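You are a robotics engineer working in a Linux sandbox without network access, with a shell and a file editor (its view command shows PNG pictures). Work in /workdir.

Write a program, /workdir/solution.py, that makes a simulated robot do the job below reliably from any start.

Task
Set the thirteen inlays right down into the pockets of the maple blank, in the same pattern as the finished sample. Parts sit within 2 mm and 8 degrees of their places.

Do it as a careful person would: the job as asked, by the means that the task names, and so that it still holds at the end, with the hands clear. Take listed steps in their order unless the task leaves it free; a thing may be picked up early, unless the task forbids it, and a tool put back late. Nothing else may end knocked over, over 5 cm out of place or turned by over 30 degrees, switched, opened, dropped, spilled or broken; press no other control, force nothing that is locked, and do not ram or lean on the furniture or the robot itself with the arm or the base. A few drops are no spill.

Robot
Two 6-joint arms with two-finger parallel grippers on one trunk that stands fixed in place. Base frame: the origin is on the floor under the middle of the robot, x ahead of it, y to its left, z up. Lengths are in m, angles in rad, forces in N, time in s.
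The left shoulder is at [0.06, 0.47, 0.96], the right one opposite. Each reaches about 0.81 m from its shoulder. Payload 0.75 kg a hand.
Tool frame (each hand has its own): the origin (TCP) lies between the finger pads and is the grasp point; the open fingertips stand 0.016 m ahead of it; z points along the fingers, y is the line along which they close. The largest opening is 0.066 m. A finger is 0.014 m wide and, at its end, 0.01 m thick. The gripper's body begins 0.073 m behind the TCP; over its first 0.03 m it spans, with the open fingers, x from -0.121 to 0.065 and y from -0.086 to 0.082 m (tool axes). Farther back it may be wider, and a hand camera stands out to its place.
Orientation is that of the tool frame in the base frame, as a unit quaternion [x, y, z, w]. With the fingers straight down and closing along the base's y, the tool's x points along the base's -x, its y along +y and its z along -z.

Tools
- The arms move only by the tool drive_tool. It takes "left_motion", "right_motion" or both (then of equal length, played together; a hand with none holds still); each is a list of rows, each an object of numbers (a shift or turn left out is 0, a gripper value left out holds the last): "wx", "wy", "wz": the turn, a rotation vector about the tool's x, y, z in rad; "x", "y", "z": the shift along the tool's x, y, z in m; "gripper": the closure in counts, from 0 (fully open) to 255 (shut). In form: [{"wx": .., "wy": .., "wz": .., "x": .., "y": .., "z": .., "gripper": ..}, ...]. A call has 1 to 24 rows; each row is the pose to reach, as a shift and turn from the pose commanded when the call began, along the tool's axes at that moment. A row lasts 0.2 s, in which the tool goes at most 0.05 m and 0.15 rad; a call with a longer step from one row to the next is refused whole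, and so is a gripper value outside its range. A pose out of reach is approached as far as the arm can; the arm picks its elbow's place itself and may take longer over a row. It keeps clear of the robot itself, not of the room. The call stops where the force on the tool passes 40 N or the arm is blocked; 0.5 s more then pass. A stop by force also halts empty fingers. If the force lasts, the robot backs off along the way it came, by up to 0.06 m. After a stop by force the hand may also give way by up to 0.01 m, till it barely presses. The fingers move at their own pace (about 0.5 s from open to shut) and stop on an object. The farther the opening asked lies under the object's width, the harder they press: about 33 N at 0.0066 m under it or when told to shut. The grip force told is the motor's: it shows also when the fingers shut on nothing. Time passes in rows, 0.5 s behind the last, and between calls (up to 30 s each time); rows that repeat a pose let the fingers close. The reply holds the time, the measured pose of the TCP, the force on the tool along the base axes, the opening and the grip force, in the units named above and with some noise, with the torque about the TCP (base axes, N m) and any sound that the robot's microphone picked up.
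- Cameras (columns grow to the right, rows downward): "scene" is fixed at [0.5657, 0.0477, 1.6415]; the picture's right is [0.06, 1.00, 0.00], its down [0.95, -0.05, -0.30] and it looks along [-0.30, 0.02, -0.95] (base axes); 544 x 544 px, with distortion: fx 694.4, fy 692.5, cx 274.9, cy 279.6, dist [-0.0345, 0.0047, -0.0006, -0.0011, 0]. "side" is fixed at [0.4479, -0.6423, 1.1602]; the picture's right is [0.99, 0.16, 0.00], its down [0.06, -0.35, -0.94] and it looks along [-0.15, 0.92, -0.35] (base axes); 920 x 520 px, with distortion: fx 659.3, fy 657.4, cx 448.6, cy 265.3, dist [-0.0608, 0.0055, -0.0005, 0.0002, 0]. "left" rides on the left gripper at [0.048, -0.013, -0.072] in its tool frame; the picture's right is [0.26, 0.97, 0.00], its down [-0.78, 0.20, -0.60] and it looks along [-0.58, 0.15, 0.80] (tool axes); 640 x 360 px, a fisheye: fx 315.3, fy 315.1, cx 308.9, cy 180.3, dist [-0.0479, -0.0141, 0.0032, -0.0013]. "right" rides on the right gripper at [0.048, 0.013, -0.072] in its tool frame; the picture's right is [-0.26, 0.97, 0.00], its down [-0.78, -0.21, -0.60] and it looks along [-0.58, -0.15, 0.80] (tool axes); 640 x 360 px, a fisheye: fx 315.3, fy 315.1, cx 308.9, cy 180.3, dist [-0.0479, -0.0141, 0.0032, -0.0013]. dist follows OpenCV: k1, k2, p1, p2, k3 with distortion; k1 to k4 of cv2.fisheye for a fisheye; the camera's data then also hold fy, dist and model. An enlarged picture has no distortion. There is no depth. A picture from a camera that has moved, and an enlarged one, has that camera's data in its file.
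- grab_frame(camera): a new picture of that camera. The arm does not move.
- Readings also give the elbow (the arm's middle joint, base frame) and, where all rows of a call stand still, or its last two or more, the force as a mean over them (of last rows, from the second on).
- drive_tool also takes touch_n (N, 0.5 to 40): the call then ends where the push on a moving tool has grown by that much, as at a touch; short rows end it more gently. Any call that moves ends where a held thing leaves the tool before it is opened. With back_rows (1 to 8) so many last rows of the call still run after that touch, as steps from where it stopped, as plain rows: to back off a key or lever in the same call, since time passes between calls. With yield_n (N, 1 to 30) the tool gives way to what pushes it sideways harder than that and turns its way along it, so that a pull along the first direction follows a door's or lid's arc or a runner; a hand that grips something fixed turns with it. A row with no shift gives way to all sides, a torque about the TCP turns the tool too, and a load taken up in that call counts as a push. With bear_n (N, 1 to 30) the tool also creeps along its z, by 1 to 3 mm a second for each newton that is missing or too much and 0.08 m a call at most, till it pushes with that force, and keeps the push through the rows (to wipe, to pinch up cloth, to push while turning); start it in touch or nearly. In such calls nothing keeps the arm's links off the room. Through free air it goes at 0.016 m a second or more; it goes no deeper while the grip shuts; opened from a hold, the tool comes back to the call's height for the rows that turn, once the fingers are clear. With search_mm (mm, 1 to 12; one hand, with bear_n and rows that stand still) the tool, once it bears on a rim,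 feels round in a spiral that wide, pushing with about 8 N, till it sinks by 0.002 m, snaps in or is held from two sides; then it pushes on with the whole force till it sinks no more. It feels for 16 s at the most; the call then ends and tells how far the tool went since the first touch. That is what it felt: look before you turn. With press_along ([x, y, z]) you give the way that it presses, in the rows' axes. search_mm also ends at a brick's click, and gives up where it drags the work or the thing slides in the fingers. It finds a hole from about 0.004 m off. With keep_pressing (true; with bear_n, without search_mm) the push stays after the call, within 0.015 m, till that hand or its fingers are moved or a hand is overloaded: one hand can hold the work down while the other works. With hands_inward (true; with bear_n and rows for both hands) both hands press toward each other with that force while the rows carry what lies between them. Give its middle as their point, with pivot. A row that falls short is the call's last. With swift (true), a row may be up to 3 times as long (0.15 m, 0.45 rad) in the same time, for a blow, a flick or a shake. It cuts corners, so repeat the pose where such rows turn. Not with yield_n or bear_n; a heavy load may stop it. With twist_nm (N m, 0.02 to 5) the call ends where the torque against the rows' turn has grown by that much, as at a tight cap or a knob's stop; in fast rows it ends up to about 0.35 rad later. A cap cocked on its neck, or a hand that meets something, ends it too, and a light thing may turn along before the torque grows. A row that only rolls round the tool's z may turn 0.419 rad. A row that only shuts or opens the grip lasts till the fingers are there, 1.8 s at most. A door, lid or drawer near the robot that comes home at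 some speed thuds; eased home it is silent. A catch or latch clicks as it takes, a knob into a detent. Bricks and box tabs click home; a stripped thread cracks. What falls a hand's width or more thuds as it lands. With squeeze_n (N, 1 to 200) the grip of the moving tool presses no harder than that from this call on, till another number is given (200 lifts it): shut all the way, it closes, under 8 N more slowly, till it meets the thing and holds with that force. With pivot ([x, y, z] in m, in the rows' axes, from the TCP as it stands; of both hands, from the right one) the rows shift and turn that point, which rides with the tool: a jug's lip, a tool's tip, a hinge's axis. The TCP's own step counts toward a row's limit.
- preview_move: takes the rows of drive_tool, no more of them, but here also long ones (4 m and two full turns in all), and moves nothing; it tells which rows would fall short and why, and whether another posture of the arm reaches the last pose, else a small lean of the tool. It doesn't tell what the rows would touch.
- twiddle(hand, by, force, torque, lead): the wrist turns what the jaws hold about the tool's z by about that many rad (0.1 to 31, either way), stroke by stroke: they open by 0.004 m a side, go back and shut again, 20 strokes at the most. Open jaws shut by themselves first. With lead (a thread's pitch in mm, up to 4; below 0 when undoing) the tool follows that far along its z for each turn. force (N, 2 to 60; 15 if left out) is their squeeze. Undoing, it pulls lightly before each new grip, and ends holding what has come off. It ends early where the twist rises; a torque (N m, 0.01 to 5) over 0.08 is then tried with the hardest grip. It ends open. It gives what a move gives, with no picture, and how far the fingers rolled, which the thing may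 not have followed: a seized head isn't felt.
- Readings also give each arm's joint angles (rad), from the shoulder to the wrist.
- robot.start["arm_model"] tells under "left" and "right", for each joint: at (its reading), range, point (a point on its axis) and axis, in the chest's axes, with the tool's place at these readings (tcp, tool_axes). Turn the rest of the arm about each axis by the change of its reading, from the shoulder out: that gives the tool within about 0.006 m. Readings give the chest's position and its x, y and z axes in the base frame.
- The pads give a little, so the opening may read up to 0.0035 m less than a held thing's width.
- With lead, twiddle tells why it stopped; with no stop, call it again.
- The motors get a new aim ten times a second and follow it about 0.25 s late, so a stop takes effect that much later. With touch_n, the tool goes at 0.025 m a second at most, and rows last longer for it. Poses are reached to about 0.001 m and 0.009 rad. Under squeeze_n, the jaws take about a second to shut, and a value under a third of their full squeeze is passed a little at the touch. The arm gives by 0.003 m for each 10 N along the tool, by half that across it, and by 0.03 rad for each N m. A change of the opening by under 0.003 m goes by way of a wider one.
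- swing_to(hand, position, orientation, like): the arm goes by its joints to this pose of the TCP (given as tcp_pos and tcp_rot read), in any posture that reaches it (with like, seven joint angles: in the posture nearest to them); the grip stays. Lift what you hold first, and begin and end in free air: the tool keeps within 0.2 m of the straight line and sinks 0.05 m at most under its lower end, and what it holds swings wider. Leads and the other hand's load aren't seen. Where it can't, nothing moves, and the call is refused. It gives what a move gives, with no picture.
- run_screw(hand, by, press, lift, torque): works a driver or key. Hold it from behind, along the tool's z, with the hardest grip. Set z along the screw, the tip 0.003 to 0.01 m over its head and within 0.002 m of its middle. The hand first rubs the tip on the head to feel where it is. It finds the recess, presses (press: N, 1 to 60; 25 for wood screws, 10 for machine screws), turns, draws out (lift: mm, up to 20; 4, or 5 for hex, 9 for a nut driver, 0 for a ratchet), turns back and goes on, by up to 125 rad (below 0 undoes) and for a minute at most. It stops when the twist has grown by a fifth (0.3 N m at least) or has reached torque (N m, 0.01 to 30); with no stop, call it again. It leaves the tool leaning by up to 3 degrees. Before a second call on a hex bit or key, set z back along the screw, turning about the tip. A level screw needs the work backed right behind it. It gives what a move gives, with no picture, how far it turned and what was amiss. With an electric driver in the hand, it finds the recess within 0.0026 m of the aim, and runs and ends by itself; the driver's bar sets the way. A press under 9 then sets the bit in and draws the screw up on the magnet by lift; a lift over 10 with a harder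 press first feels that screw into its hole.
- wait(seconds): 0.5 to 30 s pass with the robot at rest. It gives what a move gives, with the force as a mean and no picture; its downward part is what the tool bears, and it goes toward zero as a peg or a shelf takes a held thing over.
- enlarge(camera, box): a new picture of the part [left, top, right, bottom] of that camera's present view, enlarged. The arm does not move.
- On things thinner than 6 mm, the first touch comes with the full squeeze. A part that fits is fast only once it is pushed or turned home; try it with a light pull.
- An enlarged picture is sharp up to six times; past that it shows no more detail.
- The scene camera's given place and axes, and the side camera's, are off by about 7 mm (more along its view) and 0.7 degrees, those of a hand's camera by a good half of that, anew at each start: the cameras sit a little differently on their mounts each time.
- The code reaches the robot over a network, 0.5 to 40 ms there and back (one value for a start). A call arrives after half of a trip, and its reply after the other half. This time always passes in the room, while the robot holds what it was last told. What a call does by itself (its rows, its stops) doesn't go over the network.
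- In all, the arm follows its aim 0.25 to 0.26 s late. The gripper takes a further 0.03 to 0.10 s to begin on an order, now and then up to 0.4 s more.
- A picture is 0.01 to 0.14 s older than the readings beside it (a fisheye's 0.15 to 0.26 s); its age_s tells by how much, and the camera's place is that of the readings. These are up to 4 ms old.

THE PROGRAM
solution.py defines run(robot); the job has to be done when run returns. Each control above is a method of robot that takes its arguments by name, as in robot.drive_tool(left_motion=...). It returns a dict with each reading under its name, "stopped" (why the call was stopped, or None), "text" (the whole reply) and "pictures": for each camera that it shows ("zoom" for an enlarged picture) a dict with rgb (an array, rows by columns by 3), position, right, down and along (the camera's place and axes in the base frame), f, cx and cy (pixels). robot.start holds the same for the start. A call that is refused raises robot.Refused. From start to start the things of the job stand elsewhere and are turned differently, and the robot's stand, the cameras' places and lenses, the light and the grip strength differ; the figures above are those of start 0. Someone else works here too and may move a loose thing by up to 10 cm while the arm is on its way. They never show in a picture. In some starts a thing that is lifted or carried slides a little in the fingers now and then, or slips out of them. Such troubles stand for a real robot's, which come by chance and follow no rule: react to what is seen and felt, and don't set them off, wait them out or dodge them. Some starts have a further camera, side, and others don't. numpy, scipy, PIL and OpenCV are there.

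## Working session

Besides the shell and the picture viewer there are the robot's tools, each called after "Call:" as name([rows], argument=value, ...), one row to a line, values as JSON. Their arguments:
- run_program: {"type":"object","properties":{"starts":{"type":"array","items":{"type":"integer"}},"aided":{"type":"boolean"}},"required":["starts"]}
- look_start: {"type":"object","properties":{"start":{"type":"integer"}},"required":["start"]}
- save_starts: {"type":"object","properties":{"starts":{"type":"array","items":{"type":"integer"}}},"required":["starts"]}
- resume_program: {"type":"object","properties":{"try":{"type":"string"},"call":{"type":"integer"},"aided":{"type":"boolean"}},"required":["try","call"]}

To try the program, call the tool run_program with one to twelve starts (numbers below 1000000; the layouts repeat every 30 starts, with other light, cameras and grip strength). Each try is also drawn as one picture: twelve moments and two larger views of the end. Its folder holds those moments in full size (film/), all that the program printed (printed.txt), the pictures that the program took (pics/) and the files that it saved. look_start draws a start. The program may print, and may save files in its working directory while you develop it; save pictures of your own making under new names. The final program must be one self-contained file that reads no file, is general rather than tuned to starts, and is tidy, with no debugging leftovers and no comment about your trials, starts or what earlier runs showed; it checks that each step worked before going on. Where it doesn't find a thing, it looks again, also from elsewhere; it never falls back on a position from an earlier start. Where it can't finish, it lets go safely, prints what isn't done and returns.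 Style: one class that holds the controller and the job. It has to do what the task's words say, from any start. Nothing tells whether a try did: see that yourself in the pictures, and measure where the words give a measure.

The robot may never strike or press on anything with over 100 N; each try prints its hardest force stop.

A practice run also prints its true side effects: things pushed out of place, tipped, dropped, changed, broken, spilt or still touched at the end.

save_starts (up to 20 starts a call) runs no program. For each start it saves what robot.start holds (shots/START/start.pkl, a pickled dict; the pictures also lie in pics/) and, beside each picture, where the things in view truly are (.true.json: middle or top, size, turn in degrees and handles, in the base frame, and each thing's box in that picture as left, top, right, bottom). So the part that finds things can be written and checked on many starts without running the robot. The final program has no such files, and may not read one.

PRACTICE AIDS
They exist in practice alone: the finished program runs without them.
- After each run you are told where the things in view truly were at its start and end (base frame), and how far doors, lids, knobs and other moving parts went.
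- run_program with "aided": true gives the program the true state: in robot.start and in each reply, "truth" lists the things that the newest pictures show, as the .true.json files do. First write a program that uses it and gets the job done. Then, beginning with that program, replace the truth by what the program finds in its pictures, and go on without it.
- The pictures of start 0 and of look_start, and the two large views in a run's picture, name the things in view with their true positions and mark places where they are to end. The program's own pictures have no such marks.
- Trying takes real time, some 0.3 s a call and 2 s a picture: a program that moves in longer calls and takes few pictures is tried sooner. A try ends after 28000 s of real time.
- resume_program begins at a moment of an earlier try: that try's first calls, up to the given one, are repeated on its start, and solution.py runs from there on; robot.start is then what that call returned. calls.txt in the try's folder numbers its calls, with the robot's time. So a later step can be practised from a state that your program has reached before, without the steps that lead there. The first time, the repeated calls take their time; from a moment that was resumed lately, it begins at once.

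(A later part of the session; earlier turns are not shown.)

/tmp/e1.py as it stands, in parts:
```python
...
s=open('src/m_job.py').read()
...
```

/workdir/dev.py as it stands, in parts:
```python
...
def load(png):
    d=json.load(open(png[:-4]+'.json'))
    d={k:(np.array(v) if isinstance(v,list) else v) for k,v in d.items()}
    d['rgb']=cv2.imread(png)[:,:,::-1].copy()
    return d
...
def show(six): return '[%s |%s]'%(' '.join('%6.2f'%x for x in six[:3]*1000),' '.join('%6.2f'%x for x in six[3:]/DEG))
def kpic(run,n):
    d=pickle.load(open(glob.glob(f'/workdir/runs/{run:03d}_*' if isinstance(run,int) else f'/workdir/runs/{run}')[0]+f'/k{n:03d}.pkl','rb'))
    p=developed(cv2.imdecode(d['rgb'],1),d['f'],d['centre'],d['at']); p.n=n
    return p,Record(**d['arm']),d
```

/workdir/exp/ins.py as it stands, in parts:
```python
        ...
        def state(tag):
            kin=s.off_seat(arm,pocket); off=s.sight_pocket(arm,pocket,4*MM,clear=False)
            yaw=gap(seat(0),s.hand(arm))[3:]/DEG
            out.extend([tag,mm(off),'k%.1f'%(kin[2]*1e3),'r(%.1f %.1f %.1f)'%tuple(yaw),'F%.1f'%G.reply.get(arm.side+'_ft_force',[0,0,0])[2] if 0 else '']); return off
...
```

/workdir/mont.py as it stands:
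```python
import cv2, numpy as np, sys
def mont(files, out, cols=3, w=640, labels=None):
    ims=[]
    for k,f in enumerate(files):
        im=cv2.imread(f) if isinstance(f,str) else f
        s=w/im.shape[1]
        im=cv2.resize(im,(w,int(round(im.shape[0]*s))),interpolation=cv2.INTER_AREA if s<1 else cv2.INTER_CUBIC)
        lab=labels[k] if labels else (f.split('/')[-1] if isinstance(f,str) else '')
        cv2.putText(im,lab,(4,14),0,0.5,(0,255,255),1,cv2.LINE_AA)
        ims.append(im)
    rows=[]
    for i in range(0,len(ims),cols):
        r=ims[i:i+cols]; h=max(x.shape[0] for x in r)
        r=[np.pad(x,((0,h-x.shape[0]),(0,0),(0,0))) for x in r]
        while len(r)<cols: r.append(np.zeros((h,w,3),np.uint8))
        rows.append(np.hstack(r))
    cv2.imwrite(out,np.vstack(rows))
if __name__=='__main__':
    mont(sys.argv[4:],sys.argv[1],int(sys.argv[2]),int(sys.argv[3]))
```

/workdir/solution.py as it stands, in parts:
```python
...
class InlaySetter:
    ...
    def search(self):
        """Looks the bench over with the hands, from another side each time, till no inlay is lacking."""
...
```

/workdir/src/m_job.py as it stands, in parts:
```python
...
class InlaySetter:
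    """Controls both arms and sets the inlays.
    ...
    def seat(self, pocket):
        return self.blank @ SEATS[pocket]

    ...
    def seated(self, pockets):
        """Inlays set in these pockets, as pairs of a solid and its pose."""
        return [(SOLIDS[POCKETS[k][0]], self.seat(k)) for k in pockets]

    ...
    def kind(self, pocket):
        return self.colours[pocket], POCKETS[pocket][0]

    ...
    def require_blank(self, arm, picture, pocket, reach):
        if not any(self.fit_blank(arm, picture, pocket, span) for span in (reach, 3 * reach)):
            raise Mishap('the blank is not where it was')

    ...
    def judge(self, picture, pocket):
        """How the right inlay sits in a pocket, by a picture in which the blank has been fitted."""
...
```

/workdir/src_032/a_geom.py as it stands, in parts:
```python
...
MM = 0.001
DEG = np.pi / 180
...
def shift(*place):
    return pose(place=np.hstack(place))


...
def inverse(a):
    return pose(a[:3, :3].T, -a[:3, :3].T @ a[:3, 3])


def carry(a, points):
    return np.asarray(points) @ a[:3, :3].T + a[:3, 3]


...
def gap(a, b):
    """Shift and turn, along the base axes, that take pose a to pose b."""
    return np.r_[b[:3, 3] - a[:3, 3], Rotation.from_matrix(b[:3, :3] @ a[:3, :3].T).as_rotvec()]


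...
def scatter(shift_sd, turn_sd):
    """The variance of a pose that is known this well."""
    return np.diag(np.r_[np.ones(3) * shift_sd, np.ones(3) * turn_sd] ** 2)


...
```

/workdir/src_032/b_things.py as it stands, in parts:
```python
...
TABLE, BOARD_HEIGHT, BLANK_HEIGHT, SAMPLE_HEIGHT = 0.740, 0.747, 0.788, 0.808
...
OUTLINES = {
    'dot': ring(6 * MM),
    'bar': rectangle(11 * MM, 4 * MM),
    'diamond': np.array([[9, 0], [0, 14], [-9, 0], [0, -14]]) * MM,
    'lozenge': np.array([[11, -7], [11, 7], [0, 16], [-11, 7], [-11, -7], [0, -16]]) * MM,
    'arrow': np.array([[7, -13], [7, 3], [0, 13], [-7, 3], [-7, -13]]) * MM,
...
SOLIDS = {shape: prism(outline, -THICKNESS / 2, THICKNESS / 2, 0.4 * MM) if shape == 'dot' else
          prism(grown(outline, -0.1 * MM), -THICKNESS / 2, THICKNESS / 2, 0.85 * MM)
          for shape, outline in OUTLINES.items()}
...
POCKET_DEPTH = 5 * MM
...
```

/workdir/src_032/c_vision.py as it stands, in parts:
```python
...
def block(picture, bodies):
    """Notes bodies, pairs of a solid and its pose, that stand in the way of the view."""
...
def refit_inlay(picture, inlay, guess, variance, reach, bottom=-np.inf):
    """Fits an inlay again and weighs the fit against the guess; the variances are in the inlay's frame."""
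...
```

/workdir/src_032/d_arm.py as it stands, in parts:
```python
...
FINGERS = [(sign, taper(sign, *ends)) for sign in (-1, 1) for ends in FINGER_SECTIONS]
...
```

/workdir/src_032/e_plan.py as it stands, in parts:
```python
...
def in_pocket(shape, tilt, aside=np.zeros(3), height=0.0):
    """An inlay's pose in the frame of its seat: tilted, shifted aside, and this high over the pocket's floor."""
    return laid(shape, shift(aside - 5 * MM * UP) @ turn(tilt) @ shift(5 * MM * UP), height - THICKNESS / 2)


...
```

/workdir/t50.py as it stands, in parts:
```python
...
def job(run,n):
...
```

View /tmp/m.png

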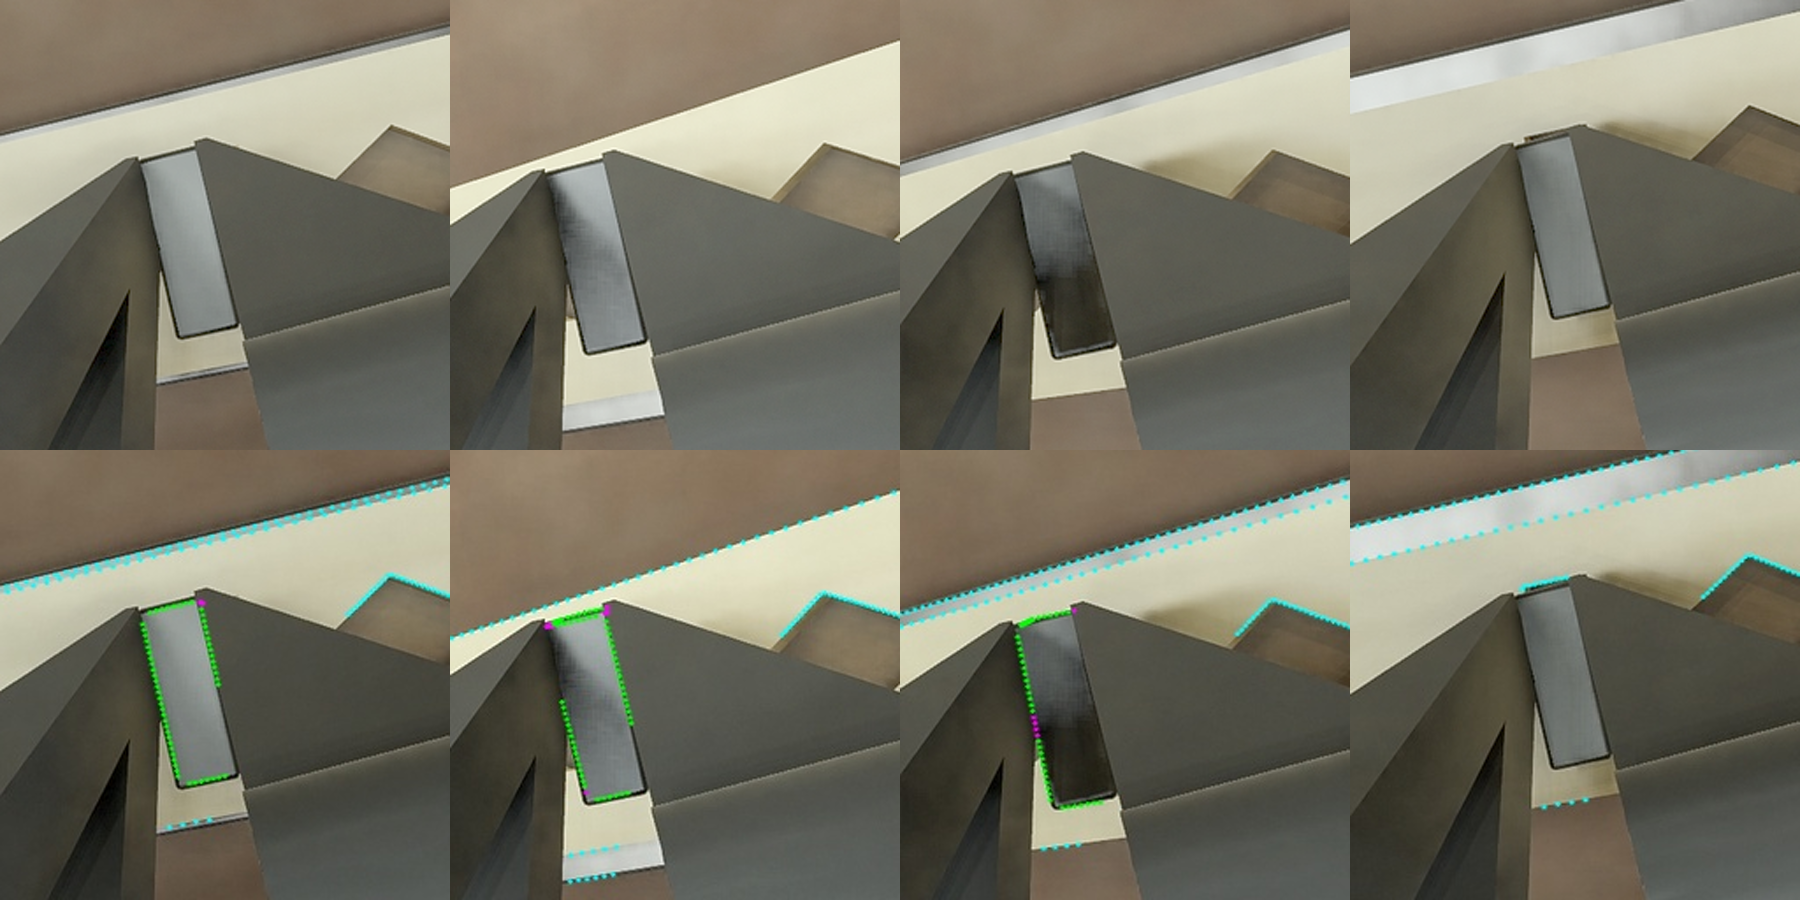

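```bash
cd /workdir && sed -n 140,200p solution.py; cat > t56.py <<'E'
import glob,re
for f in sorted(glob.glob('runs/0[23]*_start*/log.txt')):
    if f<'runs/023': continue
    L=open(f).read().split('\n'); prev=None
    for i,l in enumerate(L):
        if 'fingers 0.0' in l: prev=None
        m=re.search(r'held pic (\d+) (\w+) s(\S+) c\S+ n(\d+) (first|SLID\((\S+)\)) (.*)',l)
        if m:
            if m.group(5)!='first':
                shape=next(re.search(r'(\w+ \w+) \(',x).group(1) for x in L[i::-1] if re.search(r' (plan|clearing) ',x))
                nxt=next((re.sub(r'\s+',' ',x[10:60]) for x in L[i:] if re.search('HOME|OUT|PROUD|MISHAP|plan',x)),'')
                print(f[5:17],m.group(1),shape,'prev',prev,'first',m.group(6),'-> s',m.group(3),'n',m.group(4),m.group(7),'|',nxt[:28])
            prev=(m.group(3),m.group(4))
E
python3 t56.py | sed "s/'//g" > /tmp/slid.txt; wc -l /tmp/slid.txt; grep -v -E "^0(29|30)" /tmp/slid.txt | cut -c1-170 | head -90
```

```text
def clearance(solid, at, points):
    """How far each point lies outside the solid (below zero: inside)."""
    return (carry(inverse(at), points) @ solid.normals.T - solid.levels).max(-1)


def hidden(points, eye, bodies, margin=0.0):
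    """Which points one of the bodies, pairs of a solid and its pose, hides from the eye."""
    out = np.zeros(len(points), bool)
    for solid, at in bodies:
        back = inverse(at)
        start = carry(back, eye) @ solid.normals.T - solid.levels - margin
        rate = carry(back, points) @ solid.normals.T - solid.levels - margin - start
        crossing = -start / np.where(np.abs(rate) < 1e-12, 1e-12, rate)
        enters = np.where(rate < 0, crossing, 0).max(1)
        leaves = np.where(rate >= 0, crossing, 1).min(1)
        out |= np.maximum(enters, 0) < np.minimum(leaves, 1)
    return out


def visible_edges(solid, eye):
    """The edges that an eye, given in the solid's frame, sees: its outline and, less sharply, its creases."""
    view = unit(eye - solid.points)
    first, second = (solid.first * view).sum(1), (solid.second * view).sum(1)
    rim = first * second < 0
    sharp = (solid.first * solid.second).sum(1) < 0.9
    keep = rim | (sharp & (first > 0.1) & (second > 0.1))
    middle = unit(solid.first + solid.second)
    across = unit(np.cross(solid.tangents, view))
    across *= np.sign((across * middle).sum(1))[:, None]
    outward = np.where(rim[:, None], across, middle)
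    return Record(points=(solid.points + outward * solid.radius)[keep], tangents=solid.tangents[keep],
                  outward=across[keep], brighter=np.zeros(keep.sum()), rim=rim[keep],
                  blur=np.where(rim, 0.05 * MM, 0.3 * MM)[keep])


def some(edges, keep):
    return Record(**{name: value[keep] for name, value in vars(edges).items()})


def placed(edges, at):
    turned = {name: getattr(edges, name) @ at[:3, :3].T for name in ('tangents', 'outward')}
    return Record(**{**vars(edges), **turned, 'points': carry(at, edges.points)})


def joined(parts):
    return Record(**{name: np.concatenate([getattr(part, name) for part in parts]) for name in vars(parts[0])})


def flat_edges(outline, brighter, blur, step=0.7 * MM):
    """The edges of an outline in the plane z = 0; brighter is 1 where the outside is the brighter side."""
    rows = [np.r_[point, 0, unit(b - a), 0, normal, 0]
            for a, b, normal in zip(outline, np.roll(outline, -1, 0), side_normals(outline))
            for point in beads(a, b, step)]
    points, tangents, outward = np.split(np.array(rows), 3, axis=1)
    ones = np.ones(len(points))
    return Record(points=points, tangents=tangents, outward=outward, brighter=ones * brighter, rim=ones > 0,
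                  blur=ones * blur)


119 /tmp/slid.txt
023_start211 83 red dot prev None first 0.69 -> s 0.89 n 37 [-2.9 0.9 5.2 |-0.8 0.6 -2.2] o10.8 |  OUT 7 pic 86 s0.82 c1.00 n2
023_start211 124 red dot prev None first 0.63 -> s 0.77 n 39 [0.1 -0.3 -0.9 |0.3 8.4 -0.3] o11.1 |  HOME 7 pic 127 s0.97 c1.00 
023_start212 69 teal lozenge prev None first 0.63 -> s 0.92 n 95 [0.2 -0.5 0.3 |7.1 0.9 -2.6] o24.6 |  HOME 6 pic 72 s0.96 c1.00 n
023_start213 50 teal bar prev None first 0.52 -> s 0.89 n 90 [-1.4 -0.2 -2.0 |0.4 -0.8 0.2] o20.9 |  HOME 10 pic 53 s0.95 c1.00 
023_start213 80 black bar prev None first 0.50 -> s 0.76 n 47 [-2.6 0.1 -0.5 |0.5 0.3 -0.5] o6.5 |  HOME 4 pic 83 s0.93 c1.00 n
023_start215 29 teal bar prev (0.59, 58) first 0.46 -> s 0.81 n 59 [-0.1 -0.0 0.6 |5.2 -1.4 -1.4] o6.6 |  HOME 2 pic 31 s0.94 c1.00 n
023_start215 120 red arrow prev None first 0.69 -> s 0.87 n 76 [1.1 1.2 0.5 |-0.3 -1.0 -1.1] o13.2 |  OUT 12 pic 124 s0.55 c0.93 
023_start216 110 purple diamond prev None first 0.61 -> s 0.83 n 58 [1.6 0.2 -2.3 |-0.0 -10.7 -2.2] o14.0 |  plan 3 purple diamond (423.
023_start219 51 black bar prev None first 0.82 -> s 0.88 n 75 [0.7 -0.5 -4.9 |3.2 -0.4 2.7] o6.8 |  OUT 4 pic 82 s0.40 c0.99 n4
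023_start221 40 black bar prev None first 0.66 -> s 0.85 n 61 [-0.2 -1.3 -0.6 |1.9 -0.9 2.0] o6.9 |  OUT 4 pic 43 s0.72 c1.00 n4
023_start223 63 red dot prev (0.76, 39) first 0.66 -> s 0.84 n 39 [-1.9 -0.8 3.5 |0.6 0.6 1.5] o11.2 |  OUT 5 pic 66 s0.82 c1.00 n3
023_start226 65 red dot prev (0.76, 36) first 0.69 -> s 0.80 n 39 [-0.4 -0.1 0.5 |0.6 3.0 1.1] o11.1 |  HOME 5 pic 67 s0.97 c1.00 n
023_start227 42 black bar prev (0.56, 80) first 0.59 -> s 0.65 n 57 [1.3 0.5 -3.5 |1.3 -1.0 -0.8] o6.9 |  HOME 4 pic 50 s0.97 c1.00 n
023_start227 43 black bar prev (0.65, 57) first 0.56 -> s 0.62 n 56 [0.2 0.0 -0.7 |1.1 -0.4 0.3] o6.9 |  HOME 4 pic 50 s0.97 c1.00 n
027_start285 148 purple diamond prev (0.83, 77) first 0.66 -> s 0.82 n 89 [-1.1 -0.4 2.0 |2.1 0.7 0.8] o13.9 |  HOME 3 pic 155 s0.93 c1.00 
027_start288 18 red arrow prev None first 0.76 -> s 0.89 n 78 [0.7 -0.9 -1.3 |-0.5 -1.6 -0.4] o13.1 |  HOME 0 pic 24 s0.97 c1.00 n
027_start288 44 black dot prev None first 0.53 -> s 0.75 n 38 [1.0 -1.1 0.5 |-0.4 0.9 -0.0] o10.8 |  HOME 1 pic 48 s0.99 c1.00 n
027_start288 54 black bar prev (0.75, 57) first 0.68 -> s 0.85 n 56 [-1.7 -0.5 2.2 |-0.0 -0.3 -0.3] o7.0 |  OUT 4 pic 56 s0.66 c1.00 n6
027_start288 67 black bar prev (0.83, 62) first 0.84 -> s 0.82 n 39 [-0.6 0.3 1.8 |-0.4 3.0 0.7] o6.9 |  HOME 8 pic 69 s0.95 c1.00 n
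027_start288 126 purple diamond prev (0.72, 85) first 0.68 -> s 0.81 n 66 [-0.5 -0.9 1.3 |0.1 0.9 0.4] o14.2 |  HOME 3 pic 128 s0.93 c1.00 
027_start288 133 red dot prev None first 0.61 -> s 0.87 n 38 [1.8 -0.9 -0.8 |0.3 0.4 0.1] o11.2 |  HOME 5 pic 138 s0.97 c1.00 
027_start288 150 red dot prev None first 0.63 -> s 0.86 n 36 [-0.5 -1.0 -0.8 |0.2 1.0 0.5] o11.0 |  HOME 7 pic 153 s0.99 c1.00 
027_start289 104 purple diamond prev (0.72, 91) first 0.67 -> s 0.81 n 88 [-0.1 0.1 0.1 |-0.5 -0.7 0.4] o14.2 |  HOME 9 pic 106 s0.93 c1.00 
027_start289 120 red arrow prev None first 0.79 -> s 0.89 n 95 [-1.0 0.5 -3.4 |-1.1 9.3 0.1] o13.2 |  HOME 12 pic 123 s0.98 c1.00
027_start292 148 red dot prev None first 0.55 -> s 0.77 n 49 [-2.9 -0.2 0.8 |-0.2 -0.9 0.5] o10.6 |  PROUD 5 pic 151 s0.96 c1.00
027_start292 158 teal lozenge prev None first 0.69 -> s 0.94 n 96 [-1.7 -0.4 1.5 |5.5 -0.2 -1.7] o24.5 |  HOME 6 pic 161 s0.97 c1.00 
028_start294 90 black bar prev None first 0.69 -> s 0.68 n 55 [-0.1 -0.6 2.8 |2.3 -2.4 -0.3] o6.7 |  HOME 8 pic 94 s0.92 c1.00 n
028_start294 105 purple diamond prev None first 0.71 -> s 0.86 n 74 [4.2 -0.3 -3.1 |-0.4 5.4 0.1] o14.1 |  plan 9 purple diamond (484.
028_start296 88 teal bar prev None first 0.69 -> s 0.77 n 76 [-0.1 0.2 1.9 |-0.1 -0.1 -0.9] o7.0 |  HOME 10 pic 91 s0.96 c1.00 
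028_start296 128 red arrow prev None first 0.57 -> s 0.73 n 93 [-1.0 -0.8 2.2 |6.1 0.5 -0.4] o12.8 |  MISHAP the right arm stoppe
028_start298 108 purple diamond prev None first 0.88 -> s 0.87 n 59 [0.4 -0.5 1.9 |-1.0 -1.2 0.3] o13.9 |  OUT 9 pic 111 s0.56 c1.00 n
028_start298 165 purple diamond prev None first 0.18 -> s 0.83 n 73 [-4.4 0.0 1.6 |-2.0 -17.2 -5.1] o13.8 |  MISHAP the purple diamond s
028_start299 28 teal bar prev None first 0.59 -> s 0.89 n 53 [3.3 0.4 -0.7 |-0.4 0.9 0.3] o7.0 |  HOME 2 pic 31 s0.95 c1.00 n
028_start299 61 red dot prev None first 0.64 -> s 0.76 n 41 [-2.8 -0.5 3.4 |-0.2 -3.2 -1.1] o10.9 |  HOME 5 pic 69 s0.99 c1.00 n
028_start303 88 black bar prev None first 0.79 -> s 0.84 n 58 [-2.9 -0.7 1.7 |2.4 -0.5 1.1] o6.8 |  MISHAP the black bar does n
028_start303 156 teal lozenge prev (0.88, 115) first 0.26 -> s 0.90 n 115 [1.2 0.1 3.4 |0.0 1.0 0.5] o23.7 |  HOME 6 pic 163 s0.97 c1.00 
028_start307 67 teal lozenge prev None first 0.43 -> s 0.86 n 107 [0.8 -0.6 3.1 |7.2 6.0 -2.9] o23.8 |  HOME 6 pic 70 s0.96 c1.00 n
028_start307 153 purple diamond prev (0.86, 90) first 0.80 -> s 0.84 n 90 [1.4 0.1 -3.3 |0.2 -0.1 -0.0] o14.1 |  HOME 3 pic 157 s0.94 c1.00 
028_start307 252 red arrow prev (0.66, 77) first 0.28 -> s 0.64 n 74 [-1.1 0.6 1.9 |-1.2 0.2 -0.1] o13.7 |  PROUD 12 pic 258 s0.92 c1.0
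028_start307 254 red arrow prev (0.64, 74) first 0.58 -> s 0.82 n 71 [-0.3 -1.0 0.4 |-1.1 -5.7 1.1] o13.1 |  PROUD 12 pic 258 s0.92 c1.0
028_start308 100 black bar prev (0.72, 53) first 0.71 -> s 0.70 n 56 [-2.6 0.0 3.1 |-1.5 -11.4 1.4] o6.7 |  MISHAP the black bar sits b
028_start314 88 red dot prev (0.80, 40) first 0.69 -> s 0.81 n 41 [-1.2 0.7 2.7 |-0.9 -3.1 -4.4] o11.0 |  OUT 7 pic 91 s0.34 c0.99 n5
028_start314 158 red dot prev None first 0.68 -> s 0.88 n 41 [-2.0 1.1 5.3 |-0.7 -3.5 -3.6] o11.0 |  OUT 7 pic 161 s0.28 c1.00 n
028_start322 129 teal lozenge prev None first 0.60 -> s 0.89 n 94 [0.7 -0.3 -1.1 |8.5 -1.5 -2.4] o25.3 |  HOME 6 pic 132 s0.96 c1.00 
031_start332 20 red arrow prev None first 0.78 -> s 0.95 n 82 [3.5 0.5 -1.8 |-1.0 1.2 -1.2] o13.2 |  plan 0 red arrow (440.7 6.4
031_start332 80 teal lozenge prev None first 0.61 -> s 0.91 n 98 [-1.4 -0.2 2.1 |6.7 -0.4 -3.1] o24.3 |  HOME 6 pic 84 s0.98 c1.00 n
031_start332 110 purple diamond prev (0.74, 76) first 0.69 -> s 0.81 n 87 [-0.5 0.2 0.7 |-1.2 -0.6 -0.0] o13.8 |  HOME 9 pic 112 s0.93 c1.00 
031_start333 41 black dot prev (0.60, 42) first 0.55 -> s 0.84 n 37 [0.7 -0.6 0.1 |0.7 8.7 2.3] o11.1 |  OUT 1 pic 55 s0.28 c0.99 n4
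031_start333 111 black bar prev (0.78, 48) first 0.78 -> s 0.85 n 60 [-1.1 -0.7 2.3 |2.3 -0.4 1.0] o6.9 |  HOME 4 pic 114 s0.97 c1.00 
031_start333 119 purple diamond prev (0.85, 85) first 0.75 -> s 0.87 n 78 [-2.0 0.2 3.2 |1.9 -2.0 1.1] o14.4 |  HOME 3 pic 123 s0.94 c1.00 
031_start333 188 black dot prev (0.76, 50) first 0.41 -> s 0.83 n 51 [-0.3 -0.0 0.2 |0.2 -0.7 -0.9] o11.0 |  HOME 1 pic 192 s0.97 c1.00 
031_start334 95 red arrow prev (0.90, 70) first 0.79 -> s 0.86 n 70 [-1.4 0.1 2.0 |1.4 -4.3 1.1] o13.0 |  HOME 12 pic 98 s0.97 c1.00 
031_start335 29 teal bar prev None first 0.49 -> s 0.81 n 59 [1.9 -0.2 -1.6 |4.3 0.1 -2.3] o6.7 |  HOME 2 pic 38 s0.95 c1.00 n
031_start335 110 purple diamond prev None first 0.85 -> s 0.85 n 68 [-1.5 -0.2 -0.6 |0.9 0.7 0.7] o14.3 |  HOME 9 pic 114 s0.93 c1.00 
031_start336 106 red arrow prev None first 0.53 -> s 0.82 n 95 [-1.8 0.1 -2.2 |-2.2 -0.5 -0.1] o13.1 |  HOME 12 pic 110 s0.98 c1.00
031_start336 119 purple diamond prev None first 0.45 -> s 0.77 n 90 [-2.2 -0.2 -0.7 |0.9 -0.9 -0.2] o13.8 |  HOME 3 pic 143 s0.94 c1.00 
031_start337 18 red arrow prev None first 0.66 -> s 0.85 n 70 [-1.2 0.6 3.4 |-6.6 -0.8 0.5] o13.0 |  HOME 0 pic 23 s0.97 c1.00 n
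031_start337 72 teal lozenge prev None first 0.59 -> s 0.89 n 108 [-0.7 -0.5 -0.6 |7.3 0.5 -1.2] o23.8 |  HOME 6 pic 80 s0.96 c1.00 n
031_start338 42 black bar prev None first 0.78 -> s 0.81 n 43 [0.4 -0.3 1.4 |1.3 0.0 1.7] o6.5 |  HOME 4 pic 46 s0.98 c1.00 n
031_start338 90 black bar prev (0.72, 52) first 0.73 -> s 0.80 n 60 [-0.1 -0.8 -1.3 |3.0 2.7 3.4] o6.7 |  MISHAP the black bar does n
031_start338 192 black dot prev None first 0.42 -> s 0.83 n 31 [1.2 0.5 3.3 |0.3 2.9 0.9] o11.0 |  HOME 11 pic 196 s0.98 c1.00
031_start341 44 black bar prev None first 0.67 -> s 0.78 n 65 [0.9 -0.7 0.7 |1.5 4.3 2.2] o6.9 |  OUT 4 pic 49 s0.80 c0.99 n4
031_start341 84 black bar prev (0.63, 79) first 0.50 -> s 0.67 n 76 [-0.1 0.2 -0.1 |-1.3 0.3 -0.8] o7.1 |  HOME 8 pic 86 s0.92 c1.00 n
034_start204 42 teal bar prev None first 0.66 -> s 0.82 n 47 [-1.5 -0.2 0.8 |0.2 -0.7 0.1] o6.8 |  HOME 10 pic 45 s0.93 c1.00 
034_start204 79 black bar prev (0.95, 43) first 0.62 -> s 0.78 n 33 [-0.1 -0.3 1.8 |-0.5 8.7 -0.7] o6.9 |  HOME 4 pic 82 s0.85 c1.00 n
034_start204 139 purple diamond prev (0.85, 80) first 0.68 -> s 0.88 n 80 [-0.9 0.2 1.9 |-0.2 -0.7 -0.2] o14.2 |  HOME 9 pic 142 s0.94 c1.00 
034_start207 21 red arrow prev None first 0.59 -> s 0.81 n 76 [-2.2 -0.1 0.2 |0.4 1.6 -0.2] o13.1 |  HOME 0 pic 24 s0.96 c1.00 n
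034_start207 104 red dot prev (0.77, 50) first 0.40 -> s 0.70 n 47 [0.2 -0.3 -0.7 |1.0 0.2 -1.7] o11.1 |  HOME 7 pic 106 s0.98 c1.00 
034_start287 43 black bar prev None first 0.66 -> s 0.68 n 54 [0.2 0.3 -2.0 |-0.9 5.2 0.5] o6.9 |  HOME 4 pic 48 s0.95 c0.94 n
034_start287 54 purple diamond prev (0.81, 89) first 0.78 -> s 0.87 n 86 [-1.1 -0.1 2.1 |-0.3 -1.0 -0.2] o14.2 |  HOME 3 pic 57 s0.93 c1.00 n
034_start298 52 purple diamond prev None first 0.62 -> s 0.91 n 64 [-2.4 -0.1 -0.3 |0.1 0.1 -0.6] o14.0 |  HOME 3 pic 55 s0.92 c1.00 n
034_start298 88 teal bar prev (0.76, 42) first 0.69 -> s 0.79 n 42 [0.0 0.0 -0.3 |0.0 -3.9 -0.3] o6.8 |  HOME 10 pic 90 s0.90 c1.00 
034_start310 50 black bar prev (0.77, 44) first 0.74 -> s 0.71 n 44 [-0.9 -0.7 3.2 |0.0 4.5 0.2] o6.6 |  PROUD 4 pic 53 s0.87 c0.95 
034_start314 62 black bar prev None first 0.54 -> s 0.61 n 50 [-2.5 0.2 0.3 |0.6 1.5 -0.4] o6.7 |  HOME 4 pic 66 s0.95 c1.00 n
034_start340 105 red arrow prev None first 0.54 -> s 0.90 n 95 [-1.5 0.2 -2.8 |-2.9 0.8 -1.9] o13.0 |  HOME 12 pic 113 s0.97 c1.00
034_start344 141 teal bar prev None first 0.20 -> s 0.94 n 77 [0.9 -0.4 4.8 |-0.1 -1.8 1.5] o21.0 |  plan 2 teal bar (513.5 -30.
```

```bash
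cd /workdir && cat > t57.py <<'E'
from t50 import *
import collections
from multiprocessing import Pool
def cases():
    for f in sorted(glob.glob('runs/0[23]*_start*/log.txt')):
        if f<'runs/027': continue
        by=collections.defaultdict(list)
        for l in open(f):
            m=re.search(r' (HOME\??|PROUD|OUT) (\d+) pic (\d+)',l)
            if m: by[int(m.group(3))].append((int(m.group(2)),m.group(1)))
        for n,ps in by.items(): yield f.split('/')[1],n,ps
def prep(c):
    run,n,ps=c
    try:
        j,arm,p=job(run,n); ks=[k for k,_ in ps]; mid=ks[len(ks)//2]
        block(p,j.seated(set(ks)-j.done)); j.require_blank(arm,p,mid,4*MM)
    except Exception as e: return None
    return dict(run=run,n=n,ps=ps,at=p.at,state=j.state[24:].copy(),done=j.done,cols=j.colours,cast=p.cast,bodies=[(next(k for k,s in ALL.items() if s is solid),at) for solid,at in p.bodies])
ALL={**SOLIDS,**{i:s for i,(_,s) in enumerate(FINGERS)}}
def restore(c):
    j=InlaySetter(R); j.colours=c['cols']; j.state[24:]=c['state']; j.done=c['done']
    p,_,_=kpic(c['run'],c['n']); p.at=c['at']; p.cast=c['cast']; block(p,[(ALL[k],at) for k,at in c['bodies']])
    return j,p
if __name__=='__main__':
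    C=list(cases()); print(len(C))
    with Pool(2) as P: out=[x for x in P.map(prep,C,8) if x]
    pickle.dump(out,open('judge2.pkl','wb')); print(len(out))
E
time OMP_NUM_THREADS=1 python3 t57.py
```

```text
1582
1582
real	4m16.039s
user	7m40.452s
sys	0m31.373s
```

```bash
cd /workdir && cat > t58.py <<'E'
from t57 import *
def guesses(shape):
    out=[]
    for axis in (0,1):
        angle=min(np.arctan2(POCKET_DEPTH,np.ptp(OUTLINES[shape][:,1-axis])),18*DEG)
        out+=[in_pocket(shape,np.eye(3)[axis]*s*angle) for s in (1,-1)]
    return out+[shift(0,0,3*MM)]
def ev(c):
    j,p=restore(c); res=[]
    for k,lab in c['ps']:
        seat,(colour,shape),bodies=j.seat(k),j.kind(k),p.bodies
        v=j.judge(p,k)
        p.bodies=[(s,a) for s,a in bodies if np.linalg.norm(a[:3,3]-seat[:3,3])>5*MM]+j.seated(j.done-{k})
        var=scatter([0.5*MM,0.5*MM,3*MM],[5*DEG,5*DEG,2*DEG]); inl=Record(colour=colour,shape=shape)
        fits=[refit_inlay(p,inl,seat,var,3*MM,BLANK_HEIGHT+1*MM)]+[refit_inlay(p,inl,seat@g,var,0,BLANK_HEIGHT+1*MM) for g in guesses(shape)]
        p.bodies=bodies
        rows=[]
        for f in fits:
            inner=(f.hits[~f.edges.rim].mean() if (~f.edges.rim).any() else np.nan) if f.count else np.nan
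            rows.append(np.r_[f.merit,f.support,f.count,inner,gap(seat,f.pose)])
        res.append(dict(run=c['run'],n=c['n'],k=k,lab=lab,kind=(colour,shape),home=v.home,sure=v.surely_home,rows=np.array(rows),eye=carry(inverse(seat),p.at[:3,3])))
    return res
if __name__=='__main__':
    C=pickle.load(open('judge2.pkl','rb'))
    with Pool(2) as P: out=sum(P.map(ev,C,8),[])
    pickle.dump(out,open('judge2_ev.pkl','wb')); print(len(out))
E
time OMP_NUM_THREADS=1 python3 t58.py
```

```text
Still running in the background as job /tmp/bash_jobs.1000/e3db48f9c042 (pid 8194).
```

```bash
cd /workdir && cat > t59.py <<'E'
from dev import *
E=pickle.load(open('judge2_ev.pkl','rb')); print(len(E))
H=[e for e in E if e['home']]; print('home',len(H),'sure',sum(e['sure'] for e in H))
L=[]
for e in H:
    r=e['rows']; off=(np.abs(r[:,6])>1.5*MM)|(np.linalg.norm(r[:,7:9],axis=1)>5*DEG)
    best_home=r[~off,0].max(); 
    if off.any():
        k=np.flatnonzero(off)[r[off,0].argmax()]; d=(r[k,0]-r[0,0])/r[0,2]
    else: k=0; d=-1
    L.append((d,e,k,(r[k,0]-best_home)/r[0,2]))
L.sort(key=lambda x:-x[0])
for d,e,k,d2 in L[:30]:
    r=e['rows']; print('%.2f %.2f'%(d,d2),e['run'],e['n'],e['k'],*e['kind'],e['lab'],'sure' if e['sure'] else '','s%.2f inner%.2f'%(r[0,1],r[0,3]),'->',k,'s%.2f inner%.2f'%(r[k,1],r[k,3]),show(r[k,4:]))
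print(np.percentile([x[0] for x in L],[50,90,99]))
s=np.array([e['rows'][0,1] for e in H]); print(np.percentile(s,[0.5,1,2,5,10,50]))
for kind in sorted({e['kind'] for e in H}): print(kind,np.percentile([e['rows'][0,1] for e in H if e['kind']==kind],[1,5,10,50]),np.nanpercentile([e['rows'][0,3] for e in H if e['kind']==kind],[1,5,10,50]))
E
python3 t59.py
```

```text
2126
home 1785 sure 1781
0.28 0.28 031_start341 53 4 black bar HOME sure s0.84 inner0.04 -> 4 s0.95 inner0.85 [  0.89  -0.18   1.06 |  0.26  13.62   0.67]
0.27 0.27 034_start204 82 4 black bar HOME sure s0.85 inner0.13 -> 4 s0.99 inner0.90 [  0.89  -0.20   1.09 |  0.27  13.68   0.44]
0.26 0.24 034_start204 177 4 black bar HOME sure s0.84 inner0.12 -> 4 s0.98 inner0.91 [  0.98  -0.31   1.43 |  0.39  13.65   0.27]
0.20 0.18 031_start331 91 8 black bar HOME sure s0.97 inner0.82 -> 4 s0.89 inner0.77 [ -0.78   0.19   0.42 |  2.63  -7.75  -0.17]
0.18 0.18 031_start335 106 10 teal bar HOME sure s0.99 inner0.94 -> 3 s0.94 inner0.37 [  0.90  -0.25   1.34 | -1.72  16.28  -0.39]
0.13 0.13 027_start291 43 4 black bar HOME sure s0.94 inner0.79 -> 3 s0.72 inner0.84 [ -1.38  -0.06   4.08 | -5.35 -10.40   0.35]
0.10 0.02 031_start334 71 10 teal bar HOME sure s0.88 inner0.84 -> 4 s0.89 inner0.89 [ -1.01  -0.57   1.83 |  1.70  -1.44   0.00]
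0.09 0.09 031_start336 44 4 black bar HOME sure s0.94 inner0.84 -> 3 s0.87 inner0.75 [ -0.80  -0.12   0.47 | -0.79  -6.65   0.58]
0.08 0.03 034_start334 95 10 teal bar HOME sure s0.86 inner0.86 -> 4 s0.88 inner0.88 [ -1.02  -0.62   1.92 |  1.91  -1.34   0.08]
0.07 0.07 030_start310 227 8 black bar HOME sure s0.98 inner0.83 -> 3 s0.94 inner0.02 [  0.79   0.16   0.99 | -1.04  13.06  -0.54]
0.04 0.04 031_start336 147 8 black bar HOME sure s0.98 inner0.76 -> 3 s0.93 inner0.01 [  0.83  -0.16   0.82 | -1.82  11.14  -0.32]
0.04 0.04 034_start334 129 4 black bar HOME sure s0.98 inner0.76 -> 4 s0.94 inner0.18 [  0.95  -0.14   1.34 | -0.26  16.35  -0.18]
0.03 -0.06 028_start297 22 0 red arrow HOME sure s0.97 inner0.74 -> 3 s0.96 inner0.67 [ -1.54  -0.22   1.58 | -1.46  -3.51  -0.99]
0.03 0.03 029_start294 239 0 red arrow HOME sure s0.94 inner0.72 -> 3 s0.95 inner0.75 [ -1.64  -0.60   1.52 | -0.68  -2.03  -0.07]
0.02 0.00 027_start291 88 10 teal bar HOME sure s0.86 inner0.86 -> 4 s0.89 inner0.87 [ -0.93  -0.63   1.66 |  1.67  -1.80   0.07]
0.02 0.02 034_start344 179 9 purple diamond HOME sure s0.92 inner0.78 -> 4 s0.93 inner0.80 [ -1.36  -0.21   1.79 | -0.15  -1.72  -0.11]
0.02 0.02 027_start293 124 9 purple diamond HOME sure s0.93 inner0.81 -> 4 s0.94 inner0.83 [ -1.31  -0.30   1.71 | -0.19  -1.75  -0.14]
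0.02 0.01 028_start299 57 3 purple diamond HOME sure s0.94 inner0.75 -> 3 s0.94 inner0.77 [ -1.28  -0.15   1.56 | -0.41  -1.89  -0.20]
0.02 0.01 031_start335 135 2 teal bar HOME sure s0.91 inner0.86 -> 3 s0.93 inner0.88 [ -0.89   0.53   1.61 | -1.00  -1.23  -0.35]
0.02 0.02 027_start292 173 9 purple diamond HOME sure s0.93 inner0.81 -> 4 s0.94 inner0.84 [ -1.35  -0.16   1.82 | -0.22  -1.79   0.04]
0.02 0.02 031_start332 129 2 teal bar HOME sure s0.89 inner0.86 -> 3 s0.91 inner0.88 [ -0.95   0.36   1.58 | -0.98  -1.31  -0.01]
0.02 0.02 034_start296 122 2 teal bar HOME sure s0.88 inner0.87 -> 3 s0.91 inner0.88 [ -0.93   0.39   1.64 | -1.21  -1.30  -0.16]
0.02 0.02 029_start296 262 2 teal bar HOME sure s0.90 inner0.85 -> 3 s0.91 inner0.89 [ -0.90   0.41   1.55 | -0.93  -1.22  -0.62]
0.02 0.01 034_start204 175 2 teal bar HOME sure s0.90 inner0.84 -> 3 s0.92 inner0.88 [ -0.92   0.41   1.52 | -0.55  -1.18  -0.37]
0.02 0.01 031_start338 197 2 teal bar HOME sure s0.91 inner0.87 -> 3 s0.92 inner0.88 [ -0.90   0.46   1.55 | -0.68  -1.33  -0.50]
0.02 0.02 031_start331 132 2 teal bar HOME sure s0.99 inner0.96 -> 4 s0.95 inner0.04 [  0.82   0.12   1.09 | -0.54  13.98  -0.35]
0.02 0.02 027_start288 24 0 red arrow HOME sure s0.97 inner0.75 -> 3 s0.96 inner0.79 [ -1.57  -0.48   1.63 | -0.39  -2.91  -0.31]
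0.01 0.01 031_start333 183 0 red arrow HOME sure s0.98 inner0.74 -> 3 s0.98 inner0.75 [ -1.48  -0.61   1.61 | -0.19  -2.45  -0.30]
0.01 0.00 027_start286 54 3 purple diamond HOME sure s0.91 inner0.75 -> 3 s0.93 inner0.77 [ -1.36   0.23   1.85 |  0.01  -1.61  -0.15]
0.01 0.01 027_start290 134 2 teal bar HOME sure s0.89 inner0.85 -> 3 s0.91 inner0.88 [ -0.96   0.42   1.72 | -0.73  -0.97   0.06]
[-0.3834 -0.0142  0.018 ]
[0.8454 0.8617 0.8758 0.8963 0.9154 0.9577]
('black', 'bar') [0.8424 0.8892 0.9063 0.9519] [0.5451 0.743  0.7843 0.8573]
('black', 'dot') [0.9233 0.9357 0.9437 0.9719] [0.7409 0.7763 0.7874 0.8446]
('purple', 'diamond') [0.9025 0.916  0.9199 0.9338] [0.7321 0.745  0.7515 0.7959]
('red', 'arrow') [0.9074 0.9213 0.9383 0.9655] [0.7151 0.7371 0.7506 0.8021]
('red', 'dot') [0.9267 0.9348 0.9442 0.9702] [0.8156 0.8398 0.8503 0.9   ]
('teal', 'bar') [0.8355 0.8665 0.8764 0.9265] [0.8338 0.8446 0.8499 0.9125]
('teal', 'lozenge') [0.9221 0.9388 0.9455 0.9642] [0.7729 0.8012 0.8139 0.8403]
```

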